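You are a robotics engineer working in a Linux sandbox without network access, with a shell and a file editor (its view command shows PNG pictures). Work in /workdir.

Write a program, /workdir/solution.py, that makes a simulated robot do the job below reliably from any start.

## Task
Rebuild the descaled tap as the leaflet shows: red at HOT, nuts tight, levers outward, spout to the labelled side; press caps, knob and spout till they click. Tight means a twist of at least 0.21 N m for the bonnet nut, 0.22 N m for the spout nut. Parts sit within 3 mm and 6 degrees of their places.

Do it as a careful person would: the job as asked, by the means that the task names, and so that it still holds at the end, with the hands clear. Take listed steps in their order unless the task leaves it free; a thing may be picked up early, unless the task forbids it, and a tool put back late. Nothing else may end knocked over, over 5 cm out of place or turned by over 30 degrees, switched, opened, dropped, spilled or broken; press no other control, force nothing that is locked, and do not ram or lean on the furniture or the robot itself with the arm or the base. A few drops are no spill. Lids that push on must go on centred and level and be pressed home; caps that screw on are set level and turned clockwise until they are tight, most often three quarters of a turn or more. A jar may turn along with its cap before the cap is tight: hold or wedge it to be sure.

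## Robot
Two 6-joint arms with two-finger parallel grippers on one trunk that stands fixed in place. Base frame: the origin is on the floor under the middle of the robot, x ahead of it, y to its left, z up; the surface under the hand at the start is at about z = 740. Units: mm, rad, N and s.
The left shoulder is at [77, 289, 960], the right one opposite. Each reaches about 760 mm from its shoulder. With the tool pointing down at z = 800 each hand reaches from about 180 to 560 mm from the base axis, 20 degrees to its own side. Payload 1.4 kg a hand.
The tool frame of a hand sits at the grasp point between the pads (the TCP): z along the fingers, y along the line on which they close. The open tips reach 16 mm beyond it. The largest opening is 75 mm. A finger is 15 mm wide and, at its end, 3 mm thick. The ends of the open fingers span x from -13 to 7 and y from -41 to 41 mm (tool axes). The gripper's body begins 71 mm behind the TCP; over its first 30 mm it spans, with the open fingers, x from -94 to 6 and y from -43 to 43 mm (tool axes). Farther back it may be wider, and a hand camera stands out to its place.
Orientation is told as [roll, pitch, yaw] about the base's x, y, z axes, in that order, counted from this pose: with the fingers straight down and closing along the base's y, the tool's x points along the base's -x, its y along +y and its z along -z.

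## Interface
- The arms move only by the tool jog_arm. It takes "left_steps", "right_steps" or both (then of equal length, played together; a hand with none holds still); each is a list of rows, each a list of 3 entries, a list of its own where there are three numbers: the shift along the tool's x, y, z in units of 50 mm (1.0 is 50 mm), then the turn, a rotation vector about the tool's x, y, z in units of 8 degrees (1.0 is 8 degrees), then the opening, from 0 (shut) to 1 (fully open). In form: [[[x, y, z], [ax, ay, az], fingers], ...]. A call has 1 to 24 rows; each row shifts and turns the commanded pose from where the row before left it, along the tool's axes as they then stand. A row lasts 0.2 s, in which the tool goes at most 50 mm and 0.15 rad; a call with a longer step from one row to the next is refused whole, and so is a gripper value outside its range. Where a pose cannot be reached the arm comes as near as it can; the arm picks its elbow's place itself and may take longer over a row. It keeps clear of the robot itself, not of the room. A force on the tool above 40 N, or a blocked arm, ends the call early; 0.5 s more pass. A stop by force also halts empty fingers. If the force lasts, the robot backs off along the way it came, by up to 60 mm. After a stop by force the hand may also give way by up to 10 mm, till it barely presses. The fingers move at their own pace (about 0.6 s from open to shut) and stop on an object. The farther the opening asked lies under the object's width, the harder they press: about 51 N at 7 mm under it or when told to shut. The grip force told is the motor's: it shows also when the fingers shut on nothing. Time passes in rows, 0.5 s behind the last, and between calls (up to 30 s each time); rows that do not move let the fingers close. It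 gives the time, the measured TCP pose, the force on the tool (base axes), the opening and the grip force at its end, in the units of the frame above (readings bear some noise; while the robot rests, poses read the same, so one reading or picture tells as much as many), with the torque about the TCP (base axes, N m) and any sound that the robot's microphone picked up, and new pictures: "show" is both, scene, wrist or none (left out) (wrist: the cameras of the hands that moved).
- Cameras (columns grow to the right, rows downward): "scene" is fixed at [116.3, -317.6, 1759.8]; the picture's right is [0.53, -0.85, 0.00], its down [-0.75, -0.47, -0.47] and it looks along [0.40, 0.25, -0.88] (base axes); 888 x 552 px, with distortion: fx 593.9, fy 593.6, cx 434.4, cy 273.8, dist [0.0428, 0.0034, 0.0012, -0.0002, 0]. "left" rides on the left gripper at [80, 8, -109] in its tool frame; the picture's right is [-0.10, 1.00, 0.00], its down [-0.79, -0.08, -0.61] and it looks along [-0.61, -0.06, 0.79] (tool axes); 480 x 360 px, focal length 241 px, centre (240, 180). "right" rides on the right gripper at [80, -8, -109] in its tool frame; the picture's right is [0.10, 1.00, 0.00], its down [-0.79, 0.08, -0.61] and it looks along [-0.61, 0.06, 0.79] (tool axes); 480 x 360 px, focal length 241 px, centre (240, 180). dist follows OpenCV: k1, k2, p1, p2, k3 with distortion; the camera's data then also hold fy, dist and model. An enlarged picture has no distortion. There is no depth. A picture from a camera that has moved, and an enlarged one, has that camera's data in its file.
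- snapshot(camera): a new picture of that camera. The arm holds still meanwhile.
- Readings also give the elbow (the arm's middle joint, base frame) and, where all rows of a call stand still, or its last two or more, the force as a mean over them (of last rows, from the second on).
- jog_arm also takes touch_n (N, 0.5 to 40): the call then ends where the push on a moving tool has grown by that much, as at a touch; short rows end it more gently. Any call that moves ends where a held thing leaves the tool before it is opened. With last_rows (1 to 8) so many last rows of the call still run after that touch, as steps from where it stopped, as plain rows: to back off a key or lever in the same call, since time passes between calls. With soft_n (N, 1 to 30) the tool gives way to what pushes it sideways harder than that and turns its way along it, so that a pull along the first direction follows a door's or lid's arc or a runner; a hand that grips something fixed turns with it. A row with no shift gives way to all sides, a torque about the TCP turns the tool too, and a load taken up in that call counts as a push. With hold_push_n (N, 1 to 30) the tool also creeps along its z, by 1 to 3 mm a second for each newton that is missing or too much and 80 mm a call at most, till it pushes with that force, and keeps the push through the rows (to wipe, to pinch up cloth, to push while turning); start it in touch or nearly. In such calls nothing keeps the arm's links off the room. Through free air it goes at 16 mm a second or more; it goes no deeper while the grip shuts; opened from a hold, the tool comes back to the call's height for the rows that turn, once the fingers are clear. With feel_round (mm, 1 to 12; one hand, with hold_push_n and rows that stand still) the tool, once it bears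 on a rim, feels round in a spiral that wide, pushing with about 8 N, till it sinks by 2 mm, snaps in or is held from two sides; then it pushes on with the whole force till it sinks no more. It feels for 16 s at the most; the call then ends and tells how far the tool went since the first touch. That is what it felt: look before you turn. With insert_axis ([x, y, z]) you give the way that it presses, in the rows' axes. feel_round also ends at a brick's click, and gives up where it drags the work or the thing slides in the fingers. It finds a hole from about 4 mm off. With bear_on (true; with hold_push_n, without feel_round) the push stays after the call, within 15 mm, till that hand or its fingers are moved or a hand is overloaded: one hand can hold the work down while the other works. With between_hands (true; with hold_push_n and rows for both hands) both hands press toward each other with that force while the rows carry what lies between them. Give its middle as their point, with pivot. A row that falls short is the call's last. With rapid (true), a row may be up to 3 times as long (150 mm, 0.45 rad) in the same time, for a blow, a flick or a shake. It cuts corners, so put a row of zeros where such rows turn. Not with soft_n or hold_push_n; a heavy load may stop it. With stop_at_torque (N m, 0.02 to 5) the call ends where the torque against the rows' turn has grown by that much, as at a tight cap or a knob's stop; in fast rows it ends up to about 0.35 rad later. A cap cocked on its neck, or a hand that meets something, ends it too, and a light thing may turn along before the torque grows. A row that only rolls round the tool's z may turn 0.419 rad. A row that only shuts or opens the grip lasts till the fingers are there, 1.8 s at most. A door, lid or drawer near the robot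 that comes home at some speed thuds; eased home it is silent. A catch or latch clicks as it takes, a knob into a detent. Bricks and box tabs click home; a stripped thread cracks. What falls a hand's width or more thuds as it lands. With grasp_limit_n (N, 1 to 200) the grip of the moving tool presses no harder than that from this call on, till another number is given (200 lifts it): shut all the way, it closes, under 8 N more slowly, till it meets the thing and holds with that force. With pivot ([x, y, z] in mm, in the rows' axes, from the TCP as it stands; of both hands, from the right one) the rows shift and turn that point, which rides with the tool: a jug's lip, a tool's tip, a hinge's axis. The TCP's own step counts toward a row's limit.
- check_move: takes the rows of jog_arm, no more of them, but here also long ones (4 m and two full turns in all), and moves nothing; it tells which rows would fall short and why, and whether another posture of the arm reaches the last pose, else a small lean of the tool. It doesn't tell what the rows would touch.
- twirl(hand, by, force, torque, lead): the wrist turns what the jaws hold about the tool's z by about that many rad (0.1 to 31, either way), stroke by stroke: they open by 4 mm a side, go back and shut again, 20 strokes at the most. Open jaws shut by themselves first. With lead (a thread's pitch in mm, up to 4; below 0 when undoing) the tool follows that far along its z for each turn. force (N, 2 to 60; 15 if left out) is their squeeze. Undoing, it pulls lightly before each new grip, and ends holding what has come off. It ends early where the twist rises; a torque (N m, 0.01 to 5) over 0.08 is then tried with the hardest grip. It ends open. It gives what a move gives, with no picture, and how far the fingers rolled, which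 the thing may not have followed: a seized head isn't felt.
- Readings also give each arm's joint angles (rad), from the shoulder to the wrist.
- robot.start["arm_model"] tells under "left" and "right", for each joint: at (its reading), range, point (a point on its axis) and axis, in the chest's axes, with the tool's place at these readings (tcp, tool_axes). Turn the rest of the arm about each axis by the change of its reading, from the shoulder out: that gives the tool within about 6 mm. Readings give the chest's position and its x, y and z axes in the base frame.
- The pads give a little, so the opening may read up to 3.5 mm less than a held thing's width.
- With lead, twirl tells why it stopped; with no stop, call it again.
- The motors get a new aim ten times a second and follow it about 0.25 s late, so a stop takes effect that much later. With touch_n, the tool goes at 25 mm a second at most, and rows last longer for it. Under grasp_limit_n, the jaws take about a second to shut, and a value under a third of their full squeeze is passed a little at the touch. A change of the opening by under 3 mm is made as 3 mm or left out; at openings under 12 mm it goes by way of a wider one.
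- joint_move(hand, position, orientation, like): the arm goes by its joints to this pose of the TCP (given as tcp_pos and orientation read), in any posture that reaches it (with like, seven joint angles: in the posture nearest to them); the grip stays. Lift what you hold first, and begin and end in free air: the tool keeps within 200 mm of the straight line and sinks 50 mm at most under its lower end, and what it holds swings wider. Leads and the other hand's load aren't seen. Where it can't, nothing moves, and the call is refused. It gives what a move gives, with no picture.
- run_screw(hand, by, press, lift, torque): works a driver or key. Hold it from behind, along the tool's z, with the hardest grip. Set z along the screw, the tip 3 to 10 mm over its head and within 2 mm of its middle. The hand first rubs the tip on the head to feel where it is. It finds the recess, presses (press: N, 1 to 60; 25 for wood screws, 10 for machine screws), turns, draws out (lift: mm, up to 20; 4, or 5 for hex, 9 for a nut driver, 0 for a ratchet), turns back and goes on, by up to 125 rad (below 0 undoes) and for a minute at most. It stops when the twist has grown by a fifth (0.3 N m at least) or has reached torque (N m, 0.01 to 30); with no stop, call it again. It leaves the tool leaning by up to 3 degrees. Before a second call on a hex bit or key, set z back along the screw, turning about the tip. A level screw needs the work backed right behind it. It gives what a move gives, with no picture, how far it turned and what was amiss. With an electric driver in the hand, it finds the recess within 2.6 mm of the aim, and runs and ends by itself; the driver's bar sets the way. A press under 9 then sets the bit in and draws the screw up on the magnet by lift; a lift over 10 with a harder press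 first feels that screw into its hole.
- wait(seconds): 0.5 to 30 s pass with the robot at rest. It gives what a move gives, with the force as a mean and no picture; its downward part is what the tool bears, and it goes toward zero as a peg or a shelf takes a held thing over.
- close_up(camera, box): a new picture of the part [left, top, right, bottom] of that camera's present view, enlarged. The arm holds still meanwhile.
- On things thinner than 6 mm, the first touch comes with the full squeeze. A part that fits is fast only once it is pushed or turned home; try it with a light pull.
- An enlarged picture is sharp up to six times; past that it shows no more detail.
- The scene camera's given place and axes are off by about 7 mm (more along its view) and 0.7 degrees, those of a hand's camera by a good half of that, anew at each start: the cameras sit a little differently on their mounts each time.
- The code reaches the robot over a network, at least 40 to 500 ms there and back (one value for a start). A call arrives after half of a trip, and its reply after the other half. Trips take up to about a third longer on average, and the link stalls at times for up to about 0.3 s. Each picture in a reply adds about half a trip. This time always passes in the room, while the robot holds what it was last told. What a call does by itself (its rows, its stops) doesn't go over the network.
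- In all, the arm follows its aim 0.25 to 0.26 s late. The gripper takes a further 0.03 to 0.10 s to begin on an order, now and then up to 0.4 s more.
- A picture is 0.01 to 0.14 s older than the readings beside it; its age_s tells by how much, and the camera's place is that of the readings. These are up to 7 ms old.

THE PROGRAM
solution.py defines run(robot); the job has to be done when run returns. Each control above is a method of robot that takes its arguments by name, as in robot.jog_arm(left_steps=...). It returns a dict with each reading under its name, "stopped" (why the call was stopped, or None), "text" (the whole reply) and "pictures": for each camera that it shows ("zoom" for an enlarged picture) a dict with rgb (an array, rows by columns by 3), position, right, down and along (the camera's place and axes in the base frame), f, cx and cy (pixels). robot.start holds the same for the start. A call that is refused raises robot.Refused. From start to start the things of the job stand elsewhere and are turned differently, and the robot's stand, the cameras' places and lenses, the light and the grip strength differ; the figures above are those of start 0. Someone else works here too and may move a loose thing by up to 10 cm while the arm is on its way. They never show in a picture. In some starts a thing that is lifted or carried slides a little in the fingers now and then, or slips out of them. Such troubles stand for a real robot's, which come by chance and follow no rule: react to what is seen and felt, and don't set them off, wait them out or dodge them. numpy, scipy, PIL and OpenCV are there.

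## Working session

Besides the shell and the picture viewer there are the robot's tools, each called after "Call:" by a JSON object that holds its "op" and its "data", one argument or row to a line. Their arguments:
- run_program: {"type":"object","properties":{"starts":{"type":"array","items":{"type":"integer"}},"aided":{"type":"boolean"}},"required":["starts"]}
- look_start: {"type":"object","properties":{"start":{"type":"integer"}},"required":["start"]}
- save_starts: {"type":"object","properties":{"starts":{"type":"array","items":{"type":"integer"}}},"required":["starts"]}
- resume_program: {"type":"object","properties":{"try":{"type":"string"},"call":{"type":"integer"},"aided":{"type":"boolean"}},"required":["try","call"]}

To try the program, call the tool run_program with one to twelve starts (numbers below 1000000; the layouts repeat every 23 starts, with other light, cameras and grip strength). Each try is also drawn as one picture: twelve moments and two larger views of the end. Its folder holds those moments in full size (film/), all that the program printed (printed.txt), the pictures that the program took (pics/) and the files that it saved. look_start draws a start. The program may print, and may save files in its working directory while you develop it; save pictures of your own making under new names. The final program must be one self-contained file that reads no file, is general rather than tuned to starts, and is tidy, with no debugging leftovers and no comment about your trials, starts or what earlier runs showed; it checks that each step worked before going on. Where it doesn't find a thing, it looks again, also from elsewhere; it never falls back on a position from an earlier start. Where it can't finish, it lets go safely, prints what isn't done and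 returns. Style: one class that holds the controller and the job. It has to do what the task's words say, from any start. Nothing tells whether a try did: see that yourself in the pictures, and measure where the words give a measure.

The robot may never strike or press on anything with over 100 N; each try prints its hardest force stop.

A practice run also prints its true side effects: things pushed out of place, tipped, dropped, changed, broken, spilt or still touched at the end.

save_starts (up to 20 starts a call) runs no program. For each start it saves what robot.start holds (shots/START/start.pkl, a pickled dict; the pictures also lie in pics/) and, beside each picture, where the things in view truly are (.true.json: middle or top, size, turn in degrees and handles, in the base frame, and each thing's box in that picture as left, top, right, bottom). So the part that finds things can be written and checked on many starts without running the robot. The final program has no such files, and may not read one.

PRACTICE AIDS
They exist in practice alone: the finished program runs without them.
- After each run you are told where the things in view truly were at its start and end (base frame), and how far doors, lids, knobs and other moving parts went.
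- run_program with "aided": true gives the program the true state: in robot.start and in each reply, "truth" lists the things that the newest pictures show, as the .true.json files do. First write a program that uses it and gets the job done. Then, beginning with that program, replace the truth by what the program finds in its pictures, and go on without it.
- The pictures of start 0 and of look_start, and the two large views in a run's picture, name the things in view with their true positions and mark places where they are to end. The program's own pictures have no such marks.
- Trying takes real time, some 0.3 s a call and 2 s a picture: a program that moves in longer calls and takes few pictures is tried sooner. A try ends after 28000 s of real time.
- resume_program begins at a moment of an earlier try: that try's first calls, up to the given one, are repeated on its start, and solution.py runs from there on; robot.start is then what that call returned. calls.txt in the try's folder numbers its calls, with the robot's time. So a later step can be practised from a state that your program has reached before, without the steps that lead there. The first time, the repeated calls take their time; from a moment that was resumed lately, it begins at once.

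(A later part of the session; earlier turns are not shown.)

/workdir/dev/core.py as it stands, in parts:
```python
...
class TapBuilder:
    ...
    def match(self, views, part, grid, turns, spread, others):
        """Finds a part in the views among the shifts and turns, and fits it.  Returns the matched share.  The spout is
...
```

```bash
cd /workdir && cat dev/mk.sh dev/go.sh dev/harness.py exp/lib.py exp/full.py exp/e4.py dev/ds2.py dev/tr.sh; ls exp dev runs | head -150
```

```text
#!/bin/bash
# usage: mk.sh experiment.py   (no argument: final program)
cd /workdir
cat src/*.py > dev/core.py
if [ -n "$1" ]; then cat dev/core.py dev/harness.py "$@" > solution.py; else cat dev/core.py > solution.py; fi
python3 -m py_compile solution.py
#!/bin/bash
# go.sh RUN TAG FIRST LAST
cd /workdir
cat > exp/m.py <<X
def main(spy):
    b=restore(spy,'/workdir/runs/$1/ck_$2.pkl')
    for i in range($3,$4):
        fit_simple(b,STEPS[i]); save(b,str(i))
X
dev/mk.sh exp/lib.py exp/e4.py exp/m.py && grep "== checkpoint $2 " runs/$1/printed.txt

import pickle, time, traceback, os
np.set_printoptions(precision=2,suppress=True,linewidth=200)
class Spy:
    def __init__(s,robot): s.r=robot; s.start=robot.start; s.Refused=robot.Refused; s.log=[]; s.n=0; s.tag=None; s.last=robot.start
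    def __getattr__(s,name):
        def f(**k):
            r=getattr(s.r,name)(**k); s.n+=1
            if 'left_tcp_pos' in r: s.last=r
            ex=[l for l in r.get('text','').split('\n') if l and not l.startswith(('left_','right_','chest','t:')) and 'joints allow' not in l and l!='taken' and 'stops so far' not in l and 'stopped in row' not in l and 'of its own' not in l and 'pics/' not in l and 'picture' not in l.lower()]
            if ex or r.get('stopped'): print('   [%d]'%s.n,name,r.get('stopped') or '',ex)
            s.log.append(dict(n=s.n,name=name,args=k,tag=s.tag,reply={a:b for a,b in r.items() if a!='pictures'}))
            return r
        return f
OUT={}
def run(robot):
    import sys,re as _re
    spy=Spy(robot); t0=time.time(); so=sys.stdout; sys.stdout=open('trace.txt','w',buffering=1)
    try: main(spy)
    except Exception: traceback.print_exc(file=sys.stdout)
    finally:
        sys.stdout.close(); sys.stdout=so; last=None; out=[]
        for l in open('trace.txt'):
            if l[0] not in ' #=' or l.startswith('  File'):
                l=l.strip()[:90]
                if l!=last: out.append(l)
                last=l
        print(' | '.join(out)[-600:])
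        pickle.dump(dict(start={k:v for k,v in robot.start.items()},log=spy.log,out=OUT),open('log.pkl','wb')); print('calls',spy.n,'sim t',spy.last['t'],'real',round(time.time()-t0),'cpu',round(time.process_time()))
def slim(v): return Record(**{k:x for k,x in vars(v).items() if k not in('image','maps','rgb')})
_look=TapBuilder.look
def _counted(self,*a):
    v=_look(self,*a); v.pic=OUT['pics']=OUT.get('pics',-1)+1; v.n=self.robot.n; return v
TapBuilder.look=_counted
NOTES=[]
def _note(self,tag,views,bodies,others,share):
    for v in views:
        k=len(NOTES); e=outline(v,bodies,others)
        NOTES.append(dict(k=k,tag=tag,n=self.robot.n,name=getattr(bodies[-1],'name','tap'),share=share,view=slim(v),edges=e[:,:3].astype('f'),poses=[(getattr(x,'name','tap'),x.pose.copy()) for x in bodies],
            arms=[(self.tool(a),a.width) for a in self.arms]))
TapBuilder.note=_note; OUT['notes']=NOTES
def save(b,tag):
    st=dict(n=b.robot.n,arms=[{k:v for k,v in vars(a).items() if k!='held'} for a in b.arms],held=[None if a.held is None else [p is a.held for p in b.parts].index(True) for a in b.arms],
      parts=[{**{k:v for k,v in vars(p).items() if k not in('solids','kind')},'route':p.route and (p.route[0].name,*p.route[1:])} for p in b.parts],tap=b.tap.pose,rack=b.rack and b.rack.pose,
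      rest={k:v for k,v in vars(b).items() if k not in('robot','arms','left','right','parts','tap','rack','carry') and not callable(v)},start={k:v for k,v in b.robot.start.items()})
    pickle.dump(st,open('ck_%s.pkl'%tag,'wb')); print('== checkpoint',tag,'call',b.robot.n,'t',b.robot.last['t'])
def restore(spy,path):
    st=pickle.load(open(path,'rb')); now=spy.start; spy.n=st.get('n',0); spy.start=st['start']; b=TapBuilder(spy); vars(b).update(st['rest']); b.tap=Record(name='tap',pose=st['tap'],solids=tap_solids()); b.rack=Record(name='rack',pose=st['rack'],solids=rack_solids())
    b.parts=[Record(**{'on_post':p['state']=='fitted','jammed':False,'route':None,'tried':[],'sag':0.0,'width':KINDS[p['name']].width,**p},solids=SHAPES[p['name']],kind=KINDS[p['name']]) for p in st['parts']]
    for p in b.parts:
        if p.route: p.route=(getattr(b,p.route[0]),*p.route[1:])
        if p.seat is not None:
            p.seat=p.seat.copy(); p.seat[2,3]=TABLE+p.kind.seat
            if p.state=='fitted' and p.name not in ('lever','rod','knob','spout'): p.pose=p.seat
    for a,d,h in zip(b.arms,st['arms'],st['held']): vars(a).update(d); a.held=None if h is None else b.parts[h]
    if 'left_tcp_pos' in now:
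        for a in b.arms: b.read(a,now)
    return b
def snap(b,a,p,t,span=70):
    at=apply(p.seat,b.extent(p)[0]) if p.name not in SOFT else p.seat[:3,3]*[1,1,0]+[0,0,TABLE+76]
    for e in (a,b.other(a)): OUT.setdefault('v',[]).append((p.name+' '+t,slim(b.look(e,at,span))))
def main(spy):
    TapBuilder(spy).run()
def fit_simple(b,step): b.fit(*step); print('askew',b.straighten())
import sys,re
for run in sys.argv[1:]:
    print('\n---',run); last=None; prev=0
    for l in open(run+'/trace.txt'):
        l=re.sub(r'\s+',' ',l.rstrip()).replace('.0,',',').replace('.0]',']'); o=None
        if 'dropped from' in l: o='from'+re.sub(r'\.\d*','',l[14:])
        elif 'TRUTH' in l and 'dropped' in l: o=l[l.index('['):].replace("'",'')[:130]
        elif l.startswith(' found') and prev: w=l[7:]; o='F'+re.sub(r'\.\d*(?=[ \]])','',w[w.index('['):])
        elif l.startswith('##'): w=l[3:]; o='{%s%s}'%(re.search(r'\(.*\)',w).group(0).replace("'",'').replace(', 0)','').replace('left, ','l').replace('right, ','r').strip('()'),'+'*('relay' in w))
        elif l.startswith('== checkpoint') and l.split()[2][0] not in 'hf': w=l.split(); o='<%s@%s/%ds>'%(w[2],w[4],float(w[6])-prev)+('\n' if float(w[6])-prev>450 else ''); prev=float(w[6])
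        elif l.startswith('== checkpoint f'): o=l.split()[2]
        elif l[0] not in ' =#': o='!!'+l[:48]
        if o and not (last and o[0]=='F' and last[0]=='F' and False): print(o,end=' ')
        last=o or last
#!/bin/bash
# tr.sh RUN FROMTAG TOTAG
awk -v a="checkpoint $2 " -v b="checkpoint $3 " 'index($0,a){f=1} f{print} f&&index($0,b){exit}' runs/$1/trace.txt | sed 's/  */ /g' | cut -c1-${4:-130}
dev:
V.pkl
V2.pkl
ba.py
base0.py
base1.py
bow.py
cands.pkl
common.py
core.py
d1.py
d2.py
d3.py
ds.py
ds2.py
ed.py
f1.py
f2.py
f3.py
fl.py
g.pkl
g1.py
g2.py
g3.py
g4.py
go.sh
harness.py
k1.py
k2.py
k3.py
kin.py
kn.py
lg.py
mk.sh
n1.py
nv.py
p1.py
pl.py
pl1.py
pu.py
r1.py
r2.py
r3.py
rg.py
rg2.py
rg3.py
scenecams.pkl
sf.py
sf2.py
sf3.py
sf4.py
shape.py
sp.py
sq.py
sum.py
t1.py
t2.py
t3.py
t4.py
t5.py
t6.py
t7.py
tl.py
tr.sh
v1.py
viz.py
vv.py
wb.py

exp:
drop.py
e1.py
e2.py
e3.py
e4.py
e5.py
full.py
inj.py
lib.py
m.py

runs:
002_start4
003_start4
004_start4
005_start4
006_start4
007_start2
007_start4
007_start7
008_start4
009_start4
010_start4
011_start4
012_start4
013_start0
013_start10
013_start2
013_start3
013_start7
013_start8
014_start4
015_start2
015_start4
015_start8
016_start2
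016_start4
017_start4
018_start4
019_start4
020_start4
021_start4
022_start4
023_start4
024_start4
025_start4
026_start4
027_start4
028_start4
029_start4
030_start4
031_start4
032_start4
033_start4
034_start4
035_start4
036_start4
037_start4
038_start4
039_start4
040_start4
041_start4
042_start4
043_start4
044_start4
045_start4
046_start4
047_start4
048_start0
048_start1
048_start2
048_start3
048_start5
048_start6
049_start3
050_start0
050_start1
050_start2
050_start5
050_start6
```

```bash
cd /workdir && cat dev/viz.py dev/nv.py dev/sum.py; df -h /workdir | tail -1; du -sh runs
```

```text
import sys; sys.path.insert(0,'/workdir/dev')
from core import *
from common import mosaic, plots, load_pic
import pickle, time, glob, json
np.set_printoptions(precision=2,suppress=True,linewidth=200)
class Fake:
    def __init__(s,start): s.start=start
def bright(rgb): 
    g=np.median(rgb); return np.clip(255*(rgb/255.)**(np.log(.5)/np.log(max(g,20)/255)),0,255).astype(np.uint8)
def over(view,edges=(),k=1,cols=((0,255,0),(255,0,255),(255,255,0)),text='',crop=None,flip=False):
    im=cv2.resize(bright(view.rgb),None,fx=k,fy=k,interpolation=cv2.INTER_CUBIC)
    for e,c in zip(edges,cols*9):
        for u in project(view,e[:,:3]):
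            x,y=((u+.5)*k-.5).round().astype(int)
            if 0<x<im.shape[1] and 0<y<im.shape[0]: im[y-1:y+1,x-1:x+1]=c
    if crop is not None:
        u=((project(view,crop[0])+.5)*k).astype(int); h=crop[1]; im=np.pad(im,((h,h),(h,h),(0,0))); u=np.clip(u,0,[im.shape[1]-2*h,im.shape[0]-2*h]); im=im[u[1]:u[1]+2*h,u[0]:u[0]+2*h].copy()
    if flip: im=im[::-1,::-1].copy()
    cv2.putText(im,text,(4,14),0,.5,(255,255,255),1,cv2.LINE_AA); return im
def offline(path):
    import core
    ns=dict(vars(core)); ns.update(pickle=pickle,OUT={}); exec(open('/workdir/exp/lib.py').read(),ns); core.OUT=ns['OUT']
    return ns['restore'](Fake({}),path)

def pic_files(run):
    return sorted((f for f in glob.glob(run+'/pics/*.png') if not f.split('/')[-1].startswith('000_')),key=lambda f:int(f.split('/')[-1].split('_')[0]))
def attach(run,v,files={}):
    if not hasattr(v,'rgb'):
        if run not in files: files[run]=pic_files(run)
        v.rgb=load_pic(files[run][v.pic])['rgb']
    return v
def full(run,v):
    attach(run,v); w=TapBuilder.make_view(dict(rgb=v.rgb,f=v.f,cx=v.centre[0]+.5,cy=v.centre[1]+.5),v.pose); w.grain=v.grain; return w
from viz import *
import sys
L=pickle.load(open(sys.argv[1]+'/log.pkl','rb')); N=L['out']['notes']
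if len(sys.argv)>2 and sys.argv[2][0]=='n':
    lo,hi=map(int,sys.argv[2][1:].split(':')); sys.argv[2]=','.join(str(n['k']) for n in N if lo<=n['n']<=hi and ('r' in sys.argv[3:] or n['tag']!='register'))
if len(sys.argv)==2: print(' '.join('%d:%s/%s/%.2f'%(n['k'],n['tag'][0],n['name'][:4],n['share']) for n in N)); sys.exit()
ks=[]
for a in sys.argv[2].split(','):
    ks+=list(range(int(a.split(':')[0]),int(a.split(':')[1]))) if ':' in a else [int(a)]
for k in ks: attach(sys.argv[1],N[k]['view'])
plain='p' in sys.argv[3:]; sc=[float(x) for x in sys.argv[3:] if x[0] in '01']; sc=sc[0] if sc else .8
ims=[over(N[k]['view'],[] if plain else [N[k]['edges']],k=sc*480/N[k]['view'].rgb.shape[1],flip=N[k]['view'].rgb.shape[1]!=888,text='%d n%d %s %s %.2f'%(N[k]['k'],N[k]['n'],N[k]['tag'],N[k]['name'],N[k]['share'])) for k in ks]
mosaic(ims,'m1.png',max(1,int(1560/(480*sc))))
import sys,re
for run in sys.argv[1:]:
    print('---',run); out=[]; prev=0
    for l in open(run+'/trace.txt'):
        if l.startswith('##'): w=l.split(); out.append('[%s %s%s'%(w[1][:4],[x for x in w if x in('left','right')][0][0],'+' if 'relay' in l else '')+']')
        elif l.startswith('== checkpoint') and l.split()[2][0] not in 'hf': w=l.split(); out.append('%s@%s/%ds'%(w[2],w[4],float(w[6])-prev)); prev=float(w[6])
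        elif l.startswith('== checkpoint f'): out.append(l.split()[2])
        elif l[0] not in ' =#' and not l.startswith('Not done'): out.append('\n  !! '+l.strip()[:110]+' ')
    print(' '.join(out))
/dev/vda        252G   12G   70G  14% /
9.3G	runs
```

```bash
cd /workdir && for r in runs/048* runs/049* runs/050* runs/051* runs/052* runs/053*; do echo "-- $r"; awk '/## seal/{f=1} f{print} f&&/checkpoint 3 /{exit}' $r/trace.txt | grep -E "line_up|placed|seal:|width" | sed 's/  */ /g' | awk '/line_up/{l=$0; next} {if(l!=""){print l; l=""} print}' | cut -c1-110 | head -5; done
```

```text
-- runs/048_start0
-- runs/048_start1
-- runs/048_start2
-- runs/048_start3
-- runs/048_start5
-- runs/048_start6
-- runs/049_start3
-- runs/050_start0
 width 17.2 3.0
 line_up 80 h 4.1 [ 0.27 0.05 -0. -0.18 0.41 -0.51]
 placed [ 0.21 -0.38 11.69 2.04 -6.94 0.03] [0.52 0.65 0.98]
 placed [ 0.21 -0.33 11.69 2.02 -6.97 0.04] [0.97]
 placed [ 0.33 -0.38 11.72 1.99 -6.66 0.03] [0.98]
-- runs/050_start1
 width 16.3 4.2
 line_up 80 h 4.2 [ 0.59 0.31 0. 1.57 0.33 -0.33]
 placed [ 0.59 -0.26 9.48 -15.94 -0.81 -0.1 ] [0.52 0.62 0.68 0.73 0.55 0.49 0.5 0.41]
 placed [ 0.48 -0.11 9.59 -25.41 -9.66 -0.98] [0.98]
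 placed [ 0.49 -0.08 9.56 -25.24 -9.88 -1.04] [0.99]
-- runs/050_start2
 width 16.0 5.0
 line_up 80 h 2.3 [ 0.07 -0.26 -0. 0.51 0. -0.08]
 placed [ -0.35 0.2 11.67 -11.33 -2.31 22.75] [0.98]
 placed [ -0.23 0.12 11.68 -11.52 -1.84 22.8 ] [0.99]
 placed [ -0.29 0.12 11.67 -11.43 -1.8 22.8 ] [0.99]
-- runs/050_start5
 width 17.2 3.4
 line_up 80 h 3.5 [ 0.47 -0.44 0. -0.25 -0.13 -0.65]
 placed [ 0.56 -0.29 9.79 -15.42 -17.52 0.49] [0.43 0.5 0.99]
 placed [ 0.64 -0.18 10.02 -15.78 -17.02 0.61] [0.98]
 placed [ 0.68 -0.22 10.04 -15.66 -16.95 0.6 ] [0.98]
-- runs/050_start6
 width 17.6 4.2
 line_up 80 h 3.2 [-0.04 0.24 -0. 0.26 -0.64 -0.24]
 placed [ 0.28 -0.02 12.51 2.34 0.44 21.35] [1.]
 placed [ 0.3 -0.09 12.4 2.43 0.23 21.35] [0.98]
 placed [ 0.26 -0.09 12.41 2.37 0.22 21.35] [0.99]
-- runs/050_start7
 width 17.1 2.6
 line_up 80 h 4.2 [ 0.21 0.43 0. 0.06 -0.17 -0.02]
 placed [ 0.06 -0.07 12.04 7.78 3.29 0.67] [0.68 0.49 0.98]
 placed [ 0.2 -0.1 11.96 7.7 3.68 0.64] [0.98]
 placed [ 0.16 -0.08 11.99 7.82 3.61 0.65] [0.98]
-- runs/051_start0
 width 17.4 3.3
 width 15.6 5.3
 width 35.4 35.9
 width 34.5 40.7
 width 34.9 37.3
-- runs/051_start1
 width 16.3 3.8
 width 15.9 4.9
 width 45.9 38.4
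 width 45.5 37.6
 width 45.5 38.2
-- runs/051_start3
 width 15.6 5.5
 width 17.3 2.4
 width 14.1 32.5
 line_up 80 h 5.0 [ 0.2 -0.71 -0. 0.22 -0.24 0. ]
 placed [-0.38 0.61 0.26 1.59 1. 47.94] [0.97]
-- runs/051_start4
 width 15.5 4.8
 width 15.5 4.8
 width 13.7 38.4
 width 13.7 33.3
 width 21.1 36.5
-- runs/051_start8
-- runs/051_start9
 width 17.5 3.1
 width 15.6 5.3
 width 13.7 33.7
 width 21.6 32.6
 width 13.7 33.4
-- runs/052*
-- runs/053_start0
 width 17.2 3.6
 line_up 80 h 4.5 [-0.06 -0.59 -0. -0.47 -0.55 -0.11]
 placed [ 0.1 -0.16 9.99 -21.37 -5.45 -0.61] [0.53 0.63 0.95]
 placed [ 0.14 -0.18 9.9 -21.42 -5.47 -0.61] [0.97]
 placed [ 0.11 -0.17 9.91 -21.37 -5.44 -0.61] [0.98]
-- runs/053_start2
 width 16.3 4.9
 line_up 80 h 2.1 [-0.24 -0.15 -0. 0.9 -0.4 0.07]
 placed [-0.13 0.15 11.68 10.8 1.43 23.81] [0.98]
 placed [ 0.2 0.3 11.74 10.72 2.44 23.71] [0.97]
 placed [ 0.19 0.29 11.76 10.72 2.41 23.71] [0.99]
-- runs/053_start3
 width 15.6 4.9
 line_up 80 h 5.5 [-0.25 0.21 -0. -0.7 1.27 0.35]
 placed [ 1.89 0.54 19.45 0.43 -1.39 23.47] [0.55 0.54 0.52 0.56 0.56 0.3 0.3 0.39]
 placed [ 0.18 -0.33 -3.02 0.6 -3. -0.01] [0.47 0.68 0.63 0.63 0.53 0.51 0.38 0.36 0.28 0.34 0.3 0.28 0.3 0.25
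-- runs/053_start4
 width 17.4 2.4
 line_up 80 h 4.5 [-0.15 -0.68 -0. -0.45 -0.03 -0.29]
 placed [ 0.34 0.23 11.45 -8.86 -3.1 -0.36] [0.47 0.57 0.98]
 placed [ 0.84 0.3 11.74 -9.44 -1.78 -0.24] [0.97]
 placed [ 0.82 0.32 11.77 -9.54 -2.18 -0.28] [0.96]
-- runs/053_start6
 width 16.0 5.7
 line_up 80 h 4.3 [ 0.12 -0.42 -0. -0.88 -0.35 0.1 ]
 placed [ -0.05 0.44 11.74 -10.97 -4.27 -0.51] [0.5 0.56 0.98]
 placed [ -0.03 0.39 11.7 -10.87 -4.21 -0.5 ] [0.99]
 placed [ -0.02 0.39 11.66 -10.78 -4.33 -0.52] [0.98]
-- runs/053_start8
 width 17.5 3.3
 line_up 80 h 1.9 [-0.21 0.52 -0. 0.35 -0.2 -0.26]
 placed [ 0.46 -0.23 10.93 15.85 3.19 21.16] [0.98]
 placed [ 0.63 -0.03 11.17 16.04 3.95 21.05] [0.94]
 placed [ 0.57 0.02 11.25 16.35 4.04 21.04] [0.93]awk: fatal: cannot open file `runs/048_start0/trace.txt' for reading: No such file or directory
awk: fatal: cannot open file `runs/048_start1/trace.txt' for reading: No such file or directory
awk: fatal: cannot open file `runs/048_start2/trace.txt' for reading: No such file or directory
awk: fatal: cannot open file `runs/048_start3/trace.txt' for reading: No such file or directory
awk: fatal: cannot open file `runs/048_start5/trace.txt' for reading: No such file or directory
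awk: fatal: cannot open file `runs/048_start6/trace.txt' for reading: No such file or directory
awk: fatal: cannot open file `runs/052*/trace.txt' for reading: No such file or directory
```

```bash
cd /workdir && dev/tr.sh 053_start3 2 3 150 | tail -32; python3 - <<'E'
import pickle,numpy as np,glob
np.set_printoptions(precision=1,suppress=True,linewidth=200)
L=pickle.load(open('runs/053_start3/log.pkl','rb'))
for e in L['log']:
    if 262<=e['n']<=280:
        r=e['reply']; t=[x for x in (r.get('truth') or []) if 'seal' in x['name'] or 'O-ring' in x['name']]
        print(e['n'],e['name'],r.get('right_width'),r.get('left_width'),[(x['name'],x['centre'],x.get('tilt')) for x in t])
E
```

```text
== checkpoint 2 call 235 t 495.9
## seal right tipped 0 ('right', 14, 0) yaw 42 22 call 235
 take 1 [370.82 -15.8 740.53] [ 3.01 -3.29 42.49 0.75 -0.6 0.24]
 take 0.35 [370.57 -15.21 741.28] [ 0.99 -1.72 14.21 -0.07 -0.04 -0.06]
 take 0.07 [369.89 -14.99 740.97] [ 2.56 1.41 3.12 0.52 -0.39 -0.16]
 settled [-0.17 0.66 0.59 0.43 0.53 -0.36]
 width 15.6 4.9
 held cam [-0.97 0.18 0.4 ] grip change [ 1.68 1. -0.48 0.59 -0.6 -0. ] [0.95]
 line_up 80 h 15.1 [ -0.13 -2.22 -11.13 -0.7 1.27 0.01]
 held cam [-0.32 -1.87 -1.05] grip change [ 0.44 0.24 1.52 1.59 -1.53 -0. ] [0.95]
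 line_up 80 h 5.1 [-0.57 0.8 -0. -0.87 1.71 0.11]
 held cam [-0.13 -1.75 -0.51] grip change [ 0.04 0.06 -0.12 0.08 -0.22 0. ] [0.97]
 line_up 80 h 5.5 [-0.25 0.21 -0. -0.7 1.27 0.35]
 dip lead 27 left 8.2 [-1.9 -1.1 0.6]
 dip lead 35 left 5.2 [-0.2 -1.5 3.6]
 dip lead 40 left 5.0 [-1.8 -0.8 4. ]
 dip lead 45 left 4.6 [-5.7 -2.3 4.2]
 dip lead 50 left 4.6 [ 0.1 -1.7 5.6]
== checkpoint h277 call 277 t 573.4
 placed [ 1.89 0.54 19.45 0.43 -1.39 23.47] [0.55 0.54 0.52 0.56 0.56 0.3 0.3 0.39]
 placed [ 0.18 -0.33 -3.02 0.6 -3. -0.01] [0.47 0.68 0.63 0.63 0.53 0.51 0.38 0.36 0.28 0.34 0.3 0.28 0.3 0.25 0.19 0.16 0.19 0.23]
== checkpoint 3 call 284 t 583.8
262 jog_arm 15.6 74.6 [('spout seal', [522.0, -100.0, 831.0], 1)]
263 close_up None None [('spout seal', [522.0, -100.0, 831.0], 1)]
264 close_up None None [('spout seal', [522.0, -100.0, 831.0], 1)]
265 jog_arm 15.6 74.6 [('spout seal', [522.0, -100.0, 831.0], 1)]
266 close_up None None [('spout seal', [522.0, -100.0, 831.0], 1)]
267 close_up None None [('spout seal', [522.0, -100.0, 831.0], 1)]
268 jog_arm 15.6 74.6 [('spout seal', [519.0, -101.0, 826.0], 1)]
269 jog_arm 15.6 74.6 [('spout seal', [518.0, -101.0, 825.0], 0)]
270 jog_arm 15.6 74.6 [('spout seal', [518.0, -101.0, 825.0], 0)]
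271 jog_arm 15.6 74.6 [('spout seal', [518.0, -101.0, 825.0], 0)]
272 jog_arm 15.6 74.6 [('spout seal', [518.0, -101.0, 825.0], 0)]
273 jog_arm 20.1 74.6 [('spout seal', [518.0, -101.0, 825.0], 2)]
274 jog_arm 23.6 74.6 [('spout seal', [513.0, -104.0, 819.0], 58)]
275 jog_arm 26.9 74.6 [('spout seal', [513.0, -104.0, 819.0], 56)]
276 jog_arm 40.8 74.6 [('spout seal', [513.0, -104.0, 819.0], 56)]
277 jog_arm 40.8 74.6 [('spout seal', [513.0, -104.0, 819.0], 56)]
278 close_up None None [('spout seal', [513.0, -104.0, 819.0], 56)]
279 close_up None None [('spout seal', [513.0, -104.0, 819.0], 56)]
280 jog_arm 74.8 74.6 [('spout seal', [513.0, -104.0, 819.0], 56)]
```

```bash
cd /workdir && for r in runs/050* runs/053*; do echo $r; tail -n 3 $r/printed.txt | cut -c1-300; ls $r/pics | wc -l; done; python3 dev/sum.py runs/050*
```

```text
runs/050_start0
washer: it is not where it was | bell: it does not line up | bell: it is not where it was | bell: it does not go on | bell: it is not where it was | bell: it cannot be found | Stopped: the bell could not be fitted. | Not done: fit a bell, fit a bell, fit a lever, fit a lever, fit the red cap, fit th
calls 2700 sim t 6587.5 real 4889 cpu 382
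1614
runs/050_start1
ring: it is not where it was | bonnet nut: it is not where it was | spout nut: the arm stopped: stopped in row 7 (right hand): the held thing left the tool; t | spout nut: it cannot be found | Stopped: the spout nut could not be fitted. | Not done: fit a spout nut, fit a bell, fit a bell, fit a leve
calls 2786 sim t 6160.0 real 3618 cpu 388
2134
runs/050_start2
seal: the arm stopped: stopped in row 5 (right hand): the force on the tool passed its lim | bonnet nut: it is not where it was | bonnet nut: the arm stopped: stopped in row 9 (left hand): the held thing left the tool; t | bonnet nut: a pose is out of reach | Traceback (most recent call last): | Fil
calls 669 sim t 1100.1 real 822 cpu 150
470
runs/050_start5
lever: the fingers missed it | The tap is rebuilt.
calls 1792 sim t 3538.7 real 2962 cpu 320
1178
runs/050_start6
lever: no grip reaches it | Stopped: the lever could not be fitted. | Not done: fit a lever, fit the red cap, fit the blue cap, fit a rod, fit a knob, fit a spo
calls 1248 sim t 2471.5 real 2077 cpu 252
752
runs/050_start7
The tap is rebuilt.
calls 1693 sim t 3131.6 real 2570 cpu 291
1156
runs/053_start0
-1) the bonnet nut could not be fitted | bell: DROP | bell: it is not where it was | bell: no grip reaches it | FAILED ('bell', None, -1) the bell could not be fitted | lever: it is not on its post | FAILED ('lever', None, -1) the lever could not be fitted | cap: it is not on its post | cap: no grip
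calls 5214 sim t 15991.4 real 13563 cpu 3674
3714
runs/053_start2
cartridge: DROP | bonnet nut: DROP | bonnet nut: it cannot be found | FAILED ('bonnet nut', None, -1) the bonnet nut could not be fitted | lever: the arm stopped: stopped in row 6 (right hand): the held thing left the tool; the c | lever: it is not where it was | cap: DROP | cap: the fingers missed 
calls 3167 sim t 7263.1 real 7895 cpu 1437
2250
runs/053_start3
ILED ('lever', None, 1) the lever could not be fitted | cap: it does not go home | cap: it is not where it was | FAILED ('cap', 'red', 1) the cap could not be fitted | cap: DROP | rod: no grip reaches it | FAILED ('rod', None, 0) the rod could not be fitted | knob: a pose is out of reach | knob: the
calls 3305 sim t 6334.3 real 6736 cpu 976
2316
runs/053_start4
aches it | FAILED ('lever', None, 1) the lever could not be fitted | cap: it is not where it was | cap: it is not on its post | cap: the arm stopped: it fell short | cap: it is not where it was | cap: it cannot be found | cap: it is not where it was | FAILED ('cap', 'blue', -1) the cap could not be 
calls 5270 sim t 14463.9 real 12688 cpu 3282
3662
runs/053_start6
cartridge: DROP | cartridge: it cannot be found | FAILED ('cartridge', 'red', 1) the cartridge could not be fitted | spout nut: DROP | lever: DROP | lever: it is not on its post | lever: no grip reaches it | FAILED ('lever', None, 1) the lever could not be fitted | rod: DROP | rod: no grip reaches i
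calls 3546 sim t 9890.0 real 9866 cpu 2863
2784
runs/053_start8
reaches it | FAILED ('bonnet nut', None, -1) the bonnet nut could not be fitted | spout nut: DROP | spout nut: no grip reaches it | FAILED ('spout nut', None, 0) the spout nut could not be fitted | lever: it does not go on | lever: a pose is out of reach | lever: it is not on its post | lever: the f
calls 5698 sim t 15239.9 real 14686 cpu 4887
4314
--- runs/050_start0
cal@105/331s [ring l] 0@152/95s [ring r] 1@192/77s [ring r] 2@225/59s [seal r] 3@322/162s [wash r] 
  !! washer: it is not where it was  f327 [wash l] 4@375/131s [wash r] 5@416/93s [cart l] 6@470/89s [cart l] 7@520/87s [bonn l+] [bonn r] 8@714/462s [bonn l+] [bonn r] 9@888/422s [spou r] 10@1028/329s [bell r] 
  !! bell: it does not line up  f1160 [bell r] 
  !! bell: it does not line up  f1320 [bell r] 
  !! bell: it is not where it was  f1330 [bell r] 
  !! bell: it does not go on  f1889 [bell r] 
  !! bell: it is not where it was  f1899 
  !! bell: it cannot be found  f2298 
  !! bell: it cannot be found  f2696 
  !! Stopped: the bell could not be fitted. 
--- runs/050_start1
cal@105/295s [ring r] 
  !! ring: it is not where it was  f108 [ring r] 0@156/92s [ring r] 1@195/58s [ring r] 2@232/52s [seal r] 3@395/206s [wash r] 4@434/74s [wash r] 5@470/66s [cart l] 6@524/73s [cart l] 7@579/75s [bonn r] 
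  !! bonnet nut: it is not where it was  f585 [bonn r] 8@748/376s [bonn l+] [bonn r] 9@937/400s [spou r] 
  !! spout nut: the arm stopped: stopped in row 7 (right hand): the held thing left the tool; the commanded pose is  f950 
  !! spout nut: it cannot be found  f1256 
  !! spout nut: it cannot be found  f1562 
  !! spout nut: it cannot be found  f1867 
  !! spout nut: it cannot be found  f2173 
  !! spout nut: it cannot be found  f2477 
  !! spout nut: it cannot be found  f2782 
  !! Stopped: the spout nut could not be fitted. 
--- runs/050_start2
cal@104/283s [ring r] 0@146/56s [ring r] 1@182/51s [ring r] 2@238/75s [seal r] 
  !! seal: the arm stopped: stopped in row 5 (right hand): the force on the tool passed its limit at 54 N (the read  f335 [seal r] 3@400/198s [wash r] 4@445/77s [wash r] 5@479/63s [cart l] 6@545/78s [cart l] 7@615/88s [bonn r] 
  !! bonnet nut: it is not where it was  f621 [bonn l+] 
  !! bonnet nut: the arm stopped: stopped in row 9 (left hand): the held thing left the tool; the commanded pose is  f642 [bonn r] 
  !! bonnet nut: a pose is out of reach  f667 
  !! Traceback (most recent call last):  
  !! AttributeError: 'NoneType' object has no attribute 'held' 
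--- runs/050_start5
cal@105/322s [ring l] 0@151/87s [ring r] 1@188/72s [ring r] 2@222/56s [seal r] 3@340/185s [wash r] 4@405/125s [wash r] 5@455/101s [cart l] 6@529/116s [cart l] 7@587/89s [bonn r] 8@740/367s [bonn l+] [bonn r] 9@916/426s [spou r] 10@1080/350s [bell r] 11@1181/159s [bell r] 12@1247/104s [leve r] 
  !! lever: the fingers missed it  f1265 [leve r] 13@1326/134s [leve r+] [leve r] 14@1414/178s [cap r] 15@1493/137s [cap r] 16@1541/87s [rod l] 17@1606/94s [knob r] 18@1675/114s [spou l] 19@1786/199s 
  !! The tap is rebuilt. 
--- runs/050_start6
cal@104/310s [ring r] 0@152/73s [ring r] 1@204/82s [ring r] 2@244/63s [seal r] 3@377/193s [wash r] 4@411/71s [wash r] 5@457/91s [cart l] 6@514/85s [cart l] 7@575/89s [bonn r] 8@743/374s [bonn l+] [bonn r] 9@927/405s [spou r] 10@1078/327s [bell r] 11@1142/99s [bell r] 12@1199/83s [leve r] 13@1242/73s 
  !! lever: no grip reaches it  f1242 
  !! lever: no grip reaches it  f1242 
  !! lever: no grip reaches it  f1242 
  !! lever: no grip reaches it  f1242 
  !! lever: no grip reaches it  f1242 
  !! lever: no grip reaches it  f1242 
  !! lever: no grip reaches it  f1242 
  !! Stopped: the lever could not be fitted. 
--- runs/050_start7
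cal@104/306s [ring l] 0@163/101s [ring r] 1@206/75s [ring r] 2@242/52s [seal r] 3@423/244s [wash r] 4@458/70s [wash r] 5@495/74s [cart l] 6@564/99s [cart l] 7@616/75s [bonn r] 8@777/351s [bonn l+] [bonn r] 9@962/411s [spou r] 10@1109/312s [bell r] 11@1171/89s [bell r] 12@1236/92s [leve r] 13@1272/59s [leve r+] [leve r] 14@1346/145s [cap r] 15@1402/89s [cap r] 16@1460/97s [rod l] 17@1532/97s [knob r] 18@1590/87s [spou l] 19@1687/170s 
  !! The tap is rebuilt. 
```

```bash
cd /workdir && python3 - <<'E'
import re,glob,collections,numpy as np
S=collections.defaultdict(list); F=collections.defaultdict(list); H=collections.defaultdict(list)
for r in sorted(glob.glob('runs/05[0-3]*')):
    name=None
    for l in open(r+'/trace.txt'):
        if l.startswith('##'): name=re.match(r'## (.*?) (left|right)',l).group(1)
        if l.startswith('    straight?'): pass
        m=re.match(r'\s+placed \[(.*?)\] \[(.*?)\]',l)
        if m and name:
            d=np.array(m.group(1).split(),float); s=np.array(m.group(2).split(),float).max(); S[name].append((s,d[2]))
        m=re.match(r'\s+held .*\] \[(.*?)\]$',l)
        if m and name: H[name].append(np.array(m.group(1).split(),float).max())
        m=re.match(r'\s+found (.*?) (red|blue)? ?\[(.*?)\] (\d+) (-?\d+) ([\d.]+)',l)
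        if m: F[m.group(1),int(m.group(4))>0].append(float(m.group(6)))
for k,v in S.items():
    v=np.array(v); print(k,len(v),np.histogram(v[:,0],[0,.55,.62,.7,.75,.8,.85,.9,1.01])[0],'low:',np.sort(v[(v[:,0]>.62),1])[:5])
for k,v in H.items(): print('held',k,len(v),np.histogram(v,[0,.45,.55,.62,.7,.75,.8,.85,.9,1.01])[0])
for k,v in sorted(F.items()): print(k,len(v),np.histogram(v,[1.2,1.3,1.4,1.5,1.6,3])[0])
E
```

```text
ring 36 [ 0  0  0  0  0  0  9 27] low: [-0.13 -0.12 -0.12 -0.1  -0.1 ]
seal 160 [  0   1   1   1   1   0   1 155] low: [-3.02 -0.3  -0.24 -0.24 -0.22]
cartridge 29 [ 0  0  0  1  0  0  1 27] low: [-0.11 -0.09 -0.07 -0.05  0.07]
bonnet nut 149 [ 33   1   1   0   0   1   1 112] low: [-0.24 -0.22 -0.17 -0.17 -0.15]
spout nut 48 [ 5  0  0  0  1  6 23 13] low: [-0.38 -0.23 -0.23 -0.19 -0.08]
bell 16 [ 0  0  0  0  1  1 11  3] low: [-1.28 -0.72 -0.5  -0.43 -0.35]
lever 93 [64  1  0  0  0  2  3 23] low: [-0.33  0.64  0.64  0.64  0.69]
cap 123 [17  6  6  5  6  9  7 67] low: [-42.15 -41.95 -41.54 -41.53 -41.49]
rod 12 [ 0  0  0  0  0  0  2 10] low: [-0.59 -0.23 -0.15 -0.08 -0.04]
knob 55 [14  2  7  9  0  2  2 19] low: [-51.39 -49.53 -48.99 -48.37 -47.68]
spout 42 [ 4  0  0  0  0  2 15 21] low: [-0.34 -0.31 -0.3  -0.24 -0.23]
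washer 7 [0 0 0 0 0 0 0 7] low: [18.09 18.18 18.86 18.89 18.9 ]
held ring 191 [  0   0   0   0   0   0   1  21 169]
held seal 38 [ 0  0  0  0  0  0  0  0 38]
held washer 67 [ 0  0  0  1  1 18 31 12  4]
held cartridge 245 [ 0  0  0  1  7  5 45 93 94]
held bonnet nut 179 [  0   0   0   0   0   3   4   7 165]
held spout nut 201 [ 0  0  0  1  1 13 39 70 77]
held bell 262 [  0   0   1  10  14  25  58 136  18]
held lever 281 [ 0  1 20 58 29 36 76 58  3]
held cap 161 [  0   2   0   0   1   0   2  12 144]
held rod 33 [11  5  0  0  0  0  1  3 13]
held knob 60 [ 0  0  0  1  0 15 13 12 19]
held spout 35 [ 0  0  0  1  6 24  4  0  0]
('bell', False) 28 [ 2  1 13 12  0]
('bell', True) 21 [4 5 8 3 1]
('bonnet nut', False) 31 [ 0  0  0  0 31]
('bonnet nut', True) 16 [ 1  0  0  3 12]
('cap', False) 30 [ 0  1  0  0 29]
('cap', True) 14 [3 0 0 3 8]
('cartridge', False) 28 [ 1  0  0  0 27]
('cartridge', True) 69 [ 2  1 38 17 11]
('knob', False) 19 [ 0  0  2  6 11]
('knob', True) 16 [4 5 7 0 0]
('lever', False) 63 [ 3  1  2 13 44]
('ring', False) 42 [ 0  0  2  6 34]
('rod', False) 12 [2 1 7 2 0]
('rod', True) 9 [1 1 1 5 1]
('seal', False) 17 [ 0  0  0  0 17]
('spout nut', False) 12 [0 0 3 8 1]
('spout nut', True) 59 [ 3 31 23  2  0]
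('washer', False) 29 [ 0  0  0  0 29]
```

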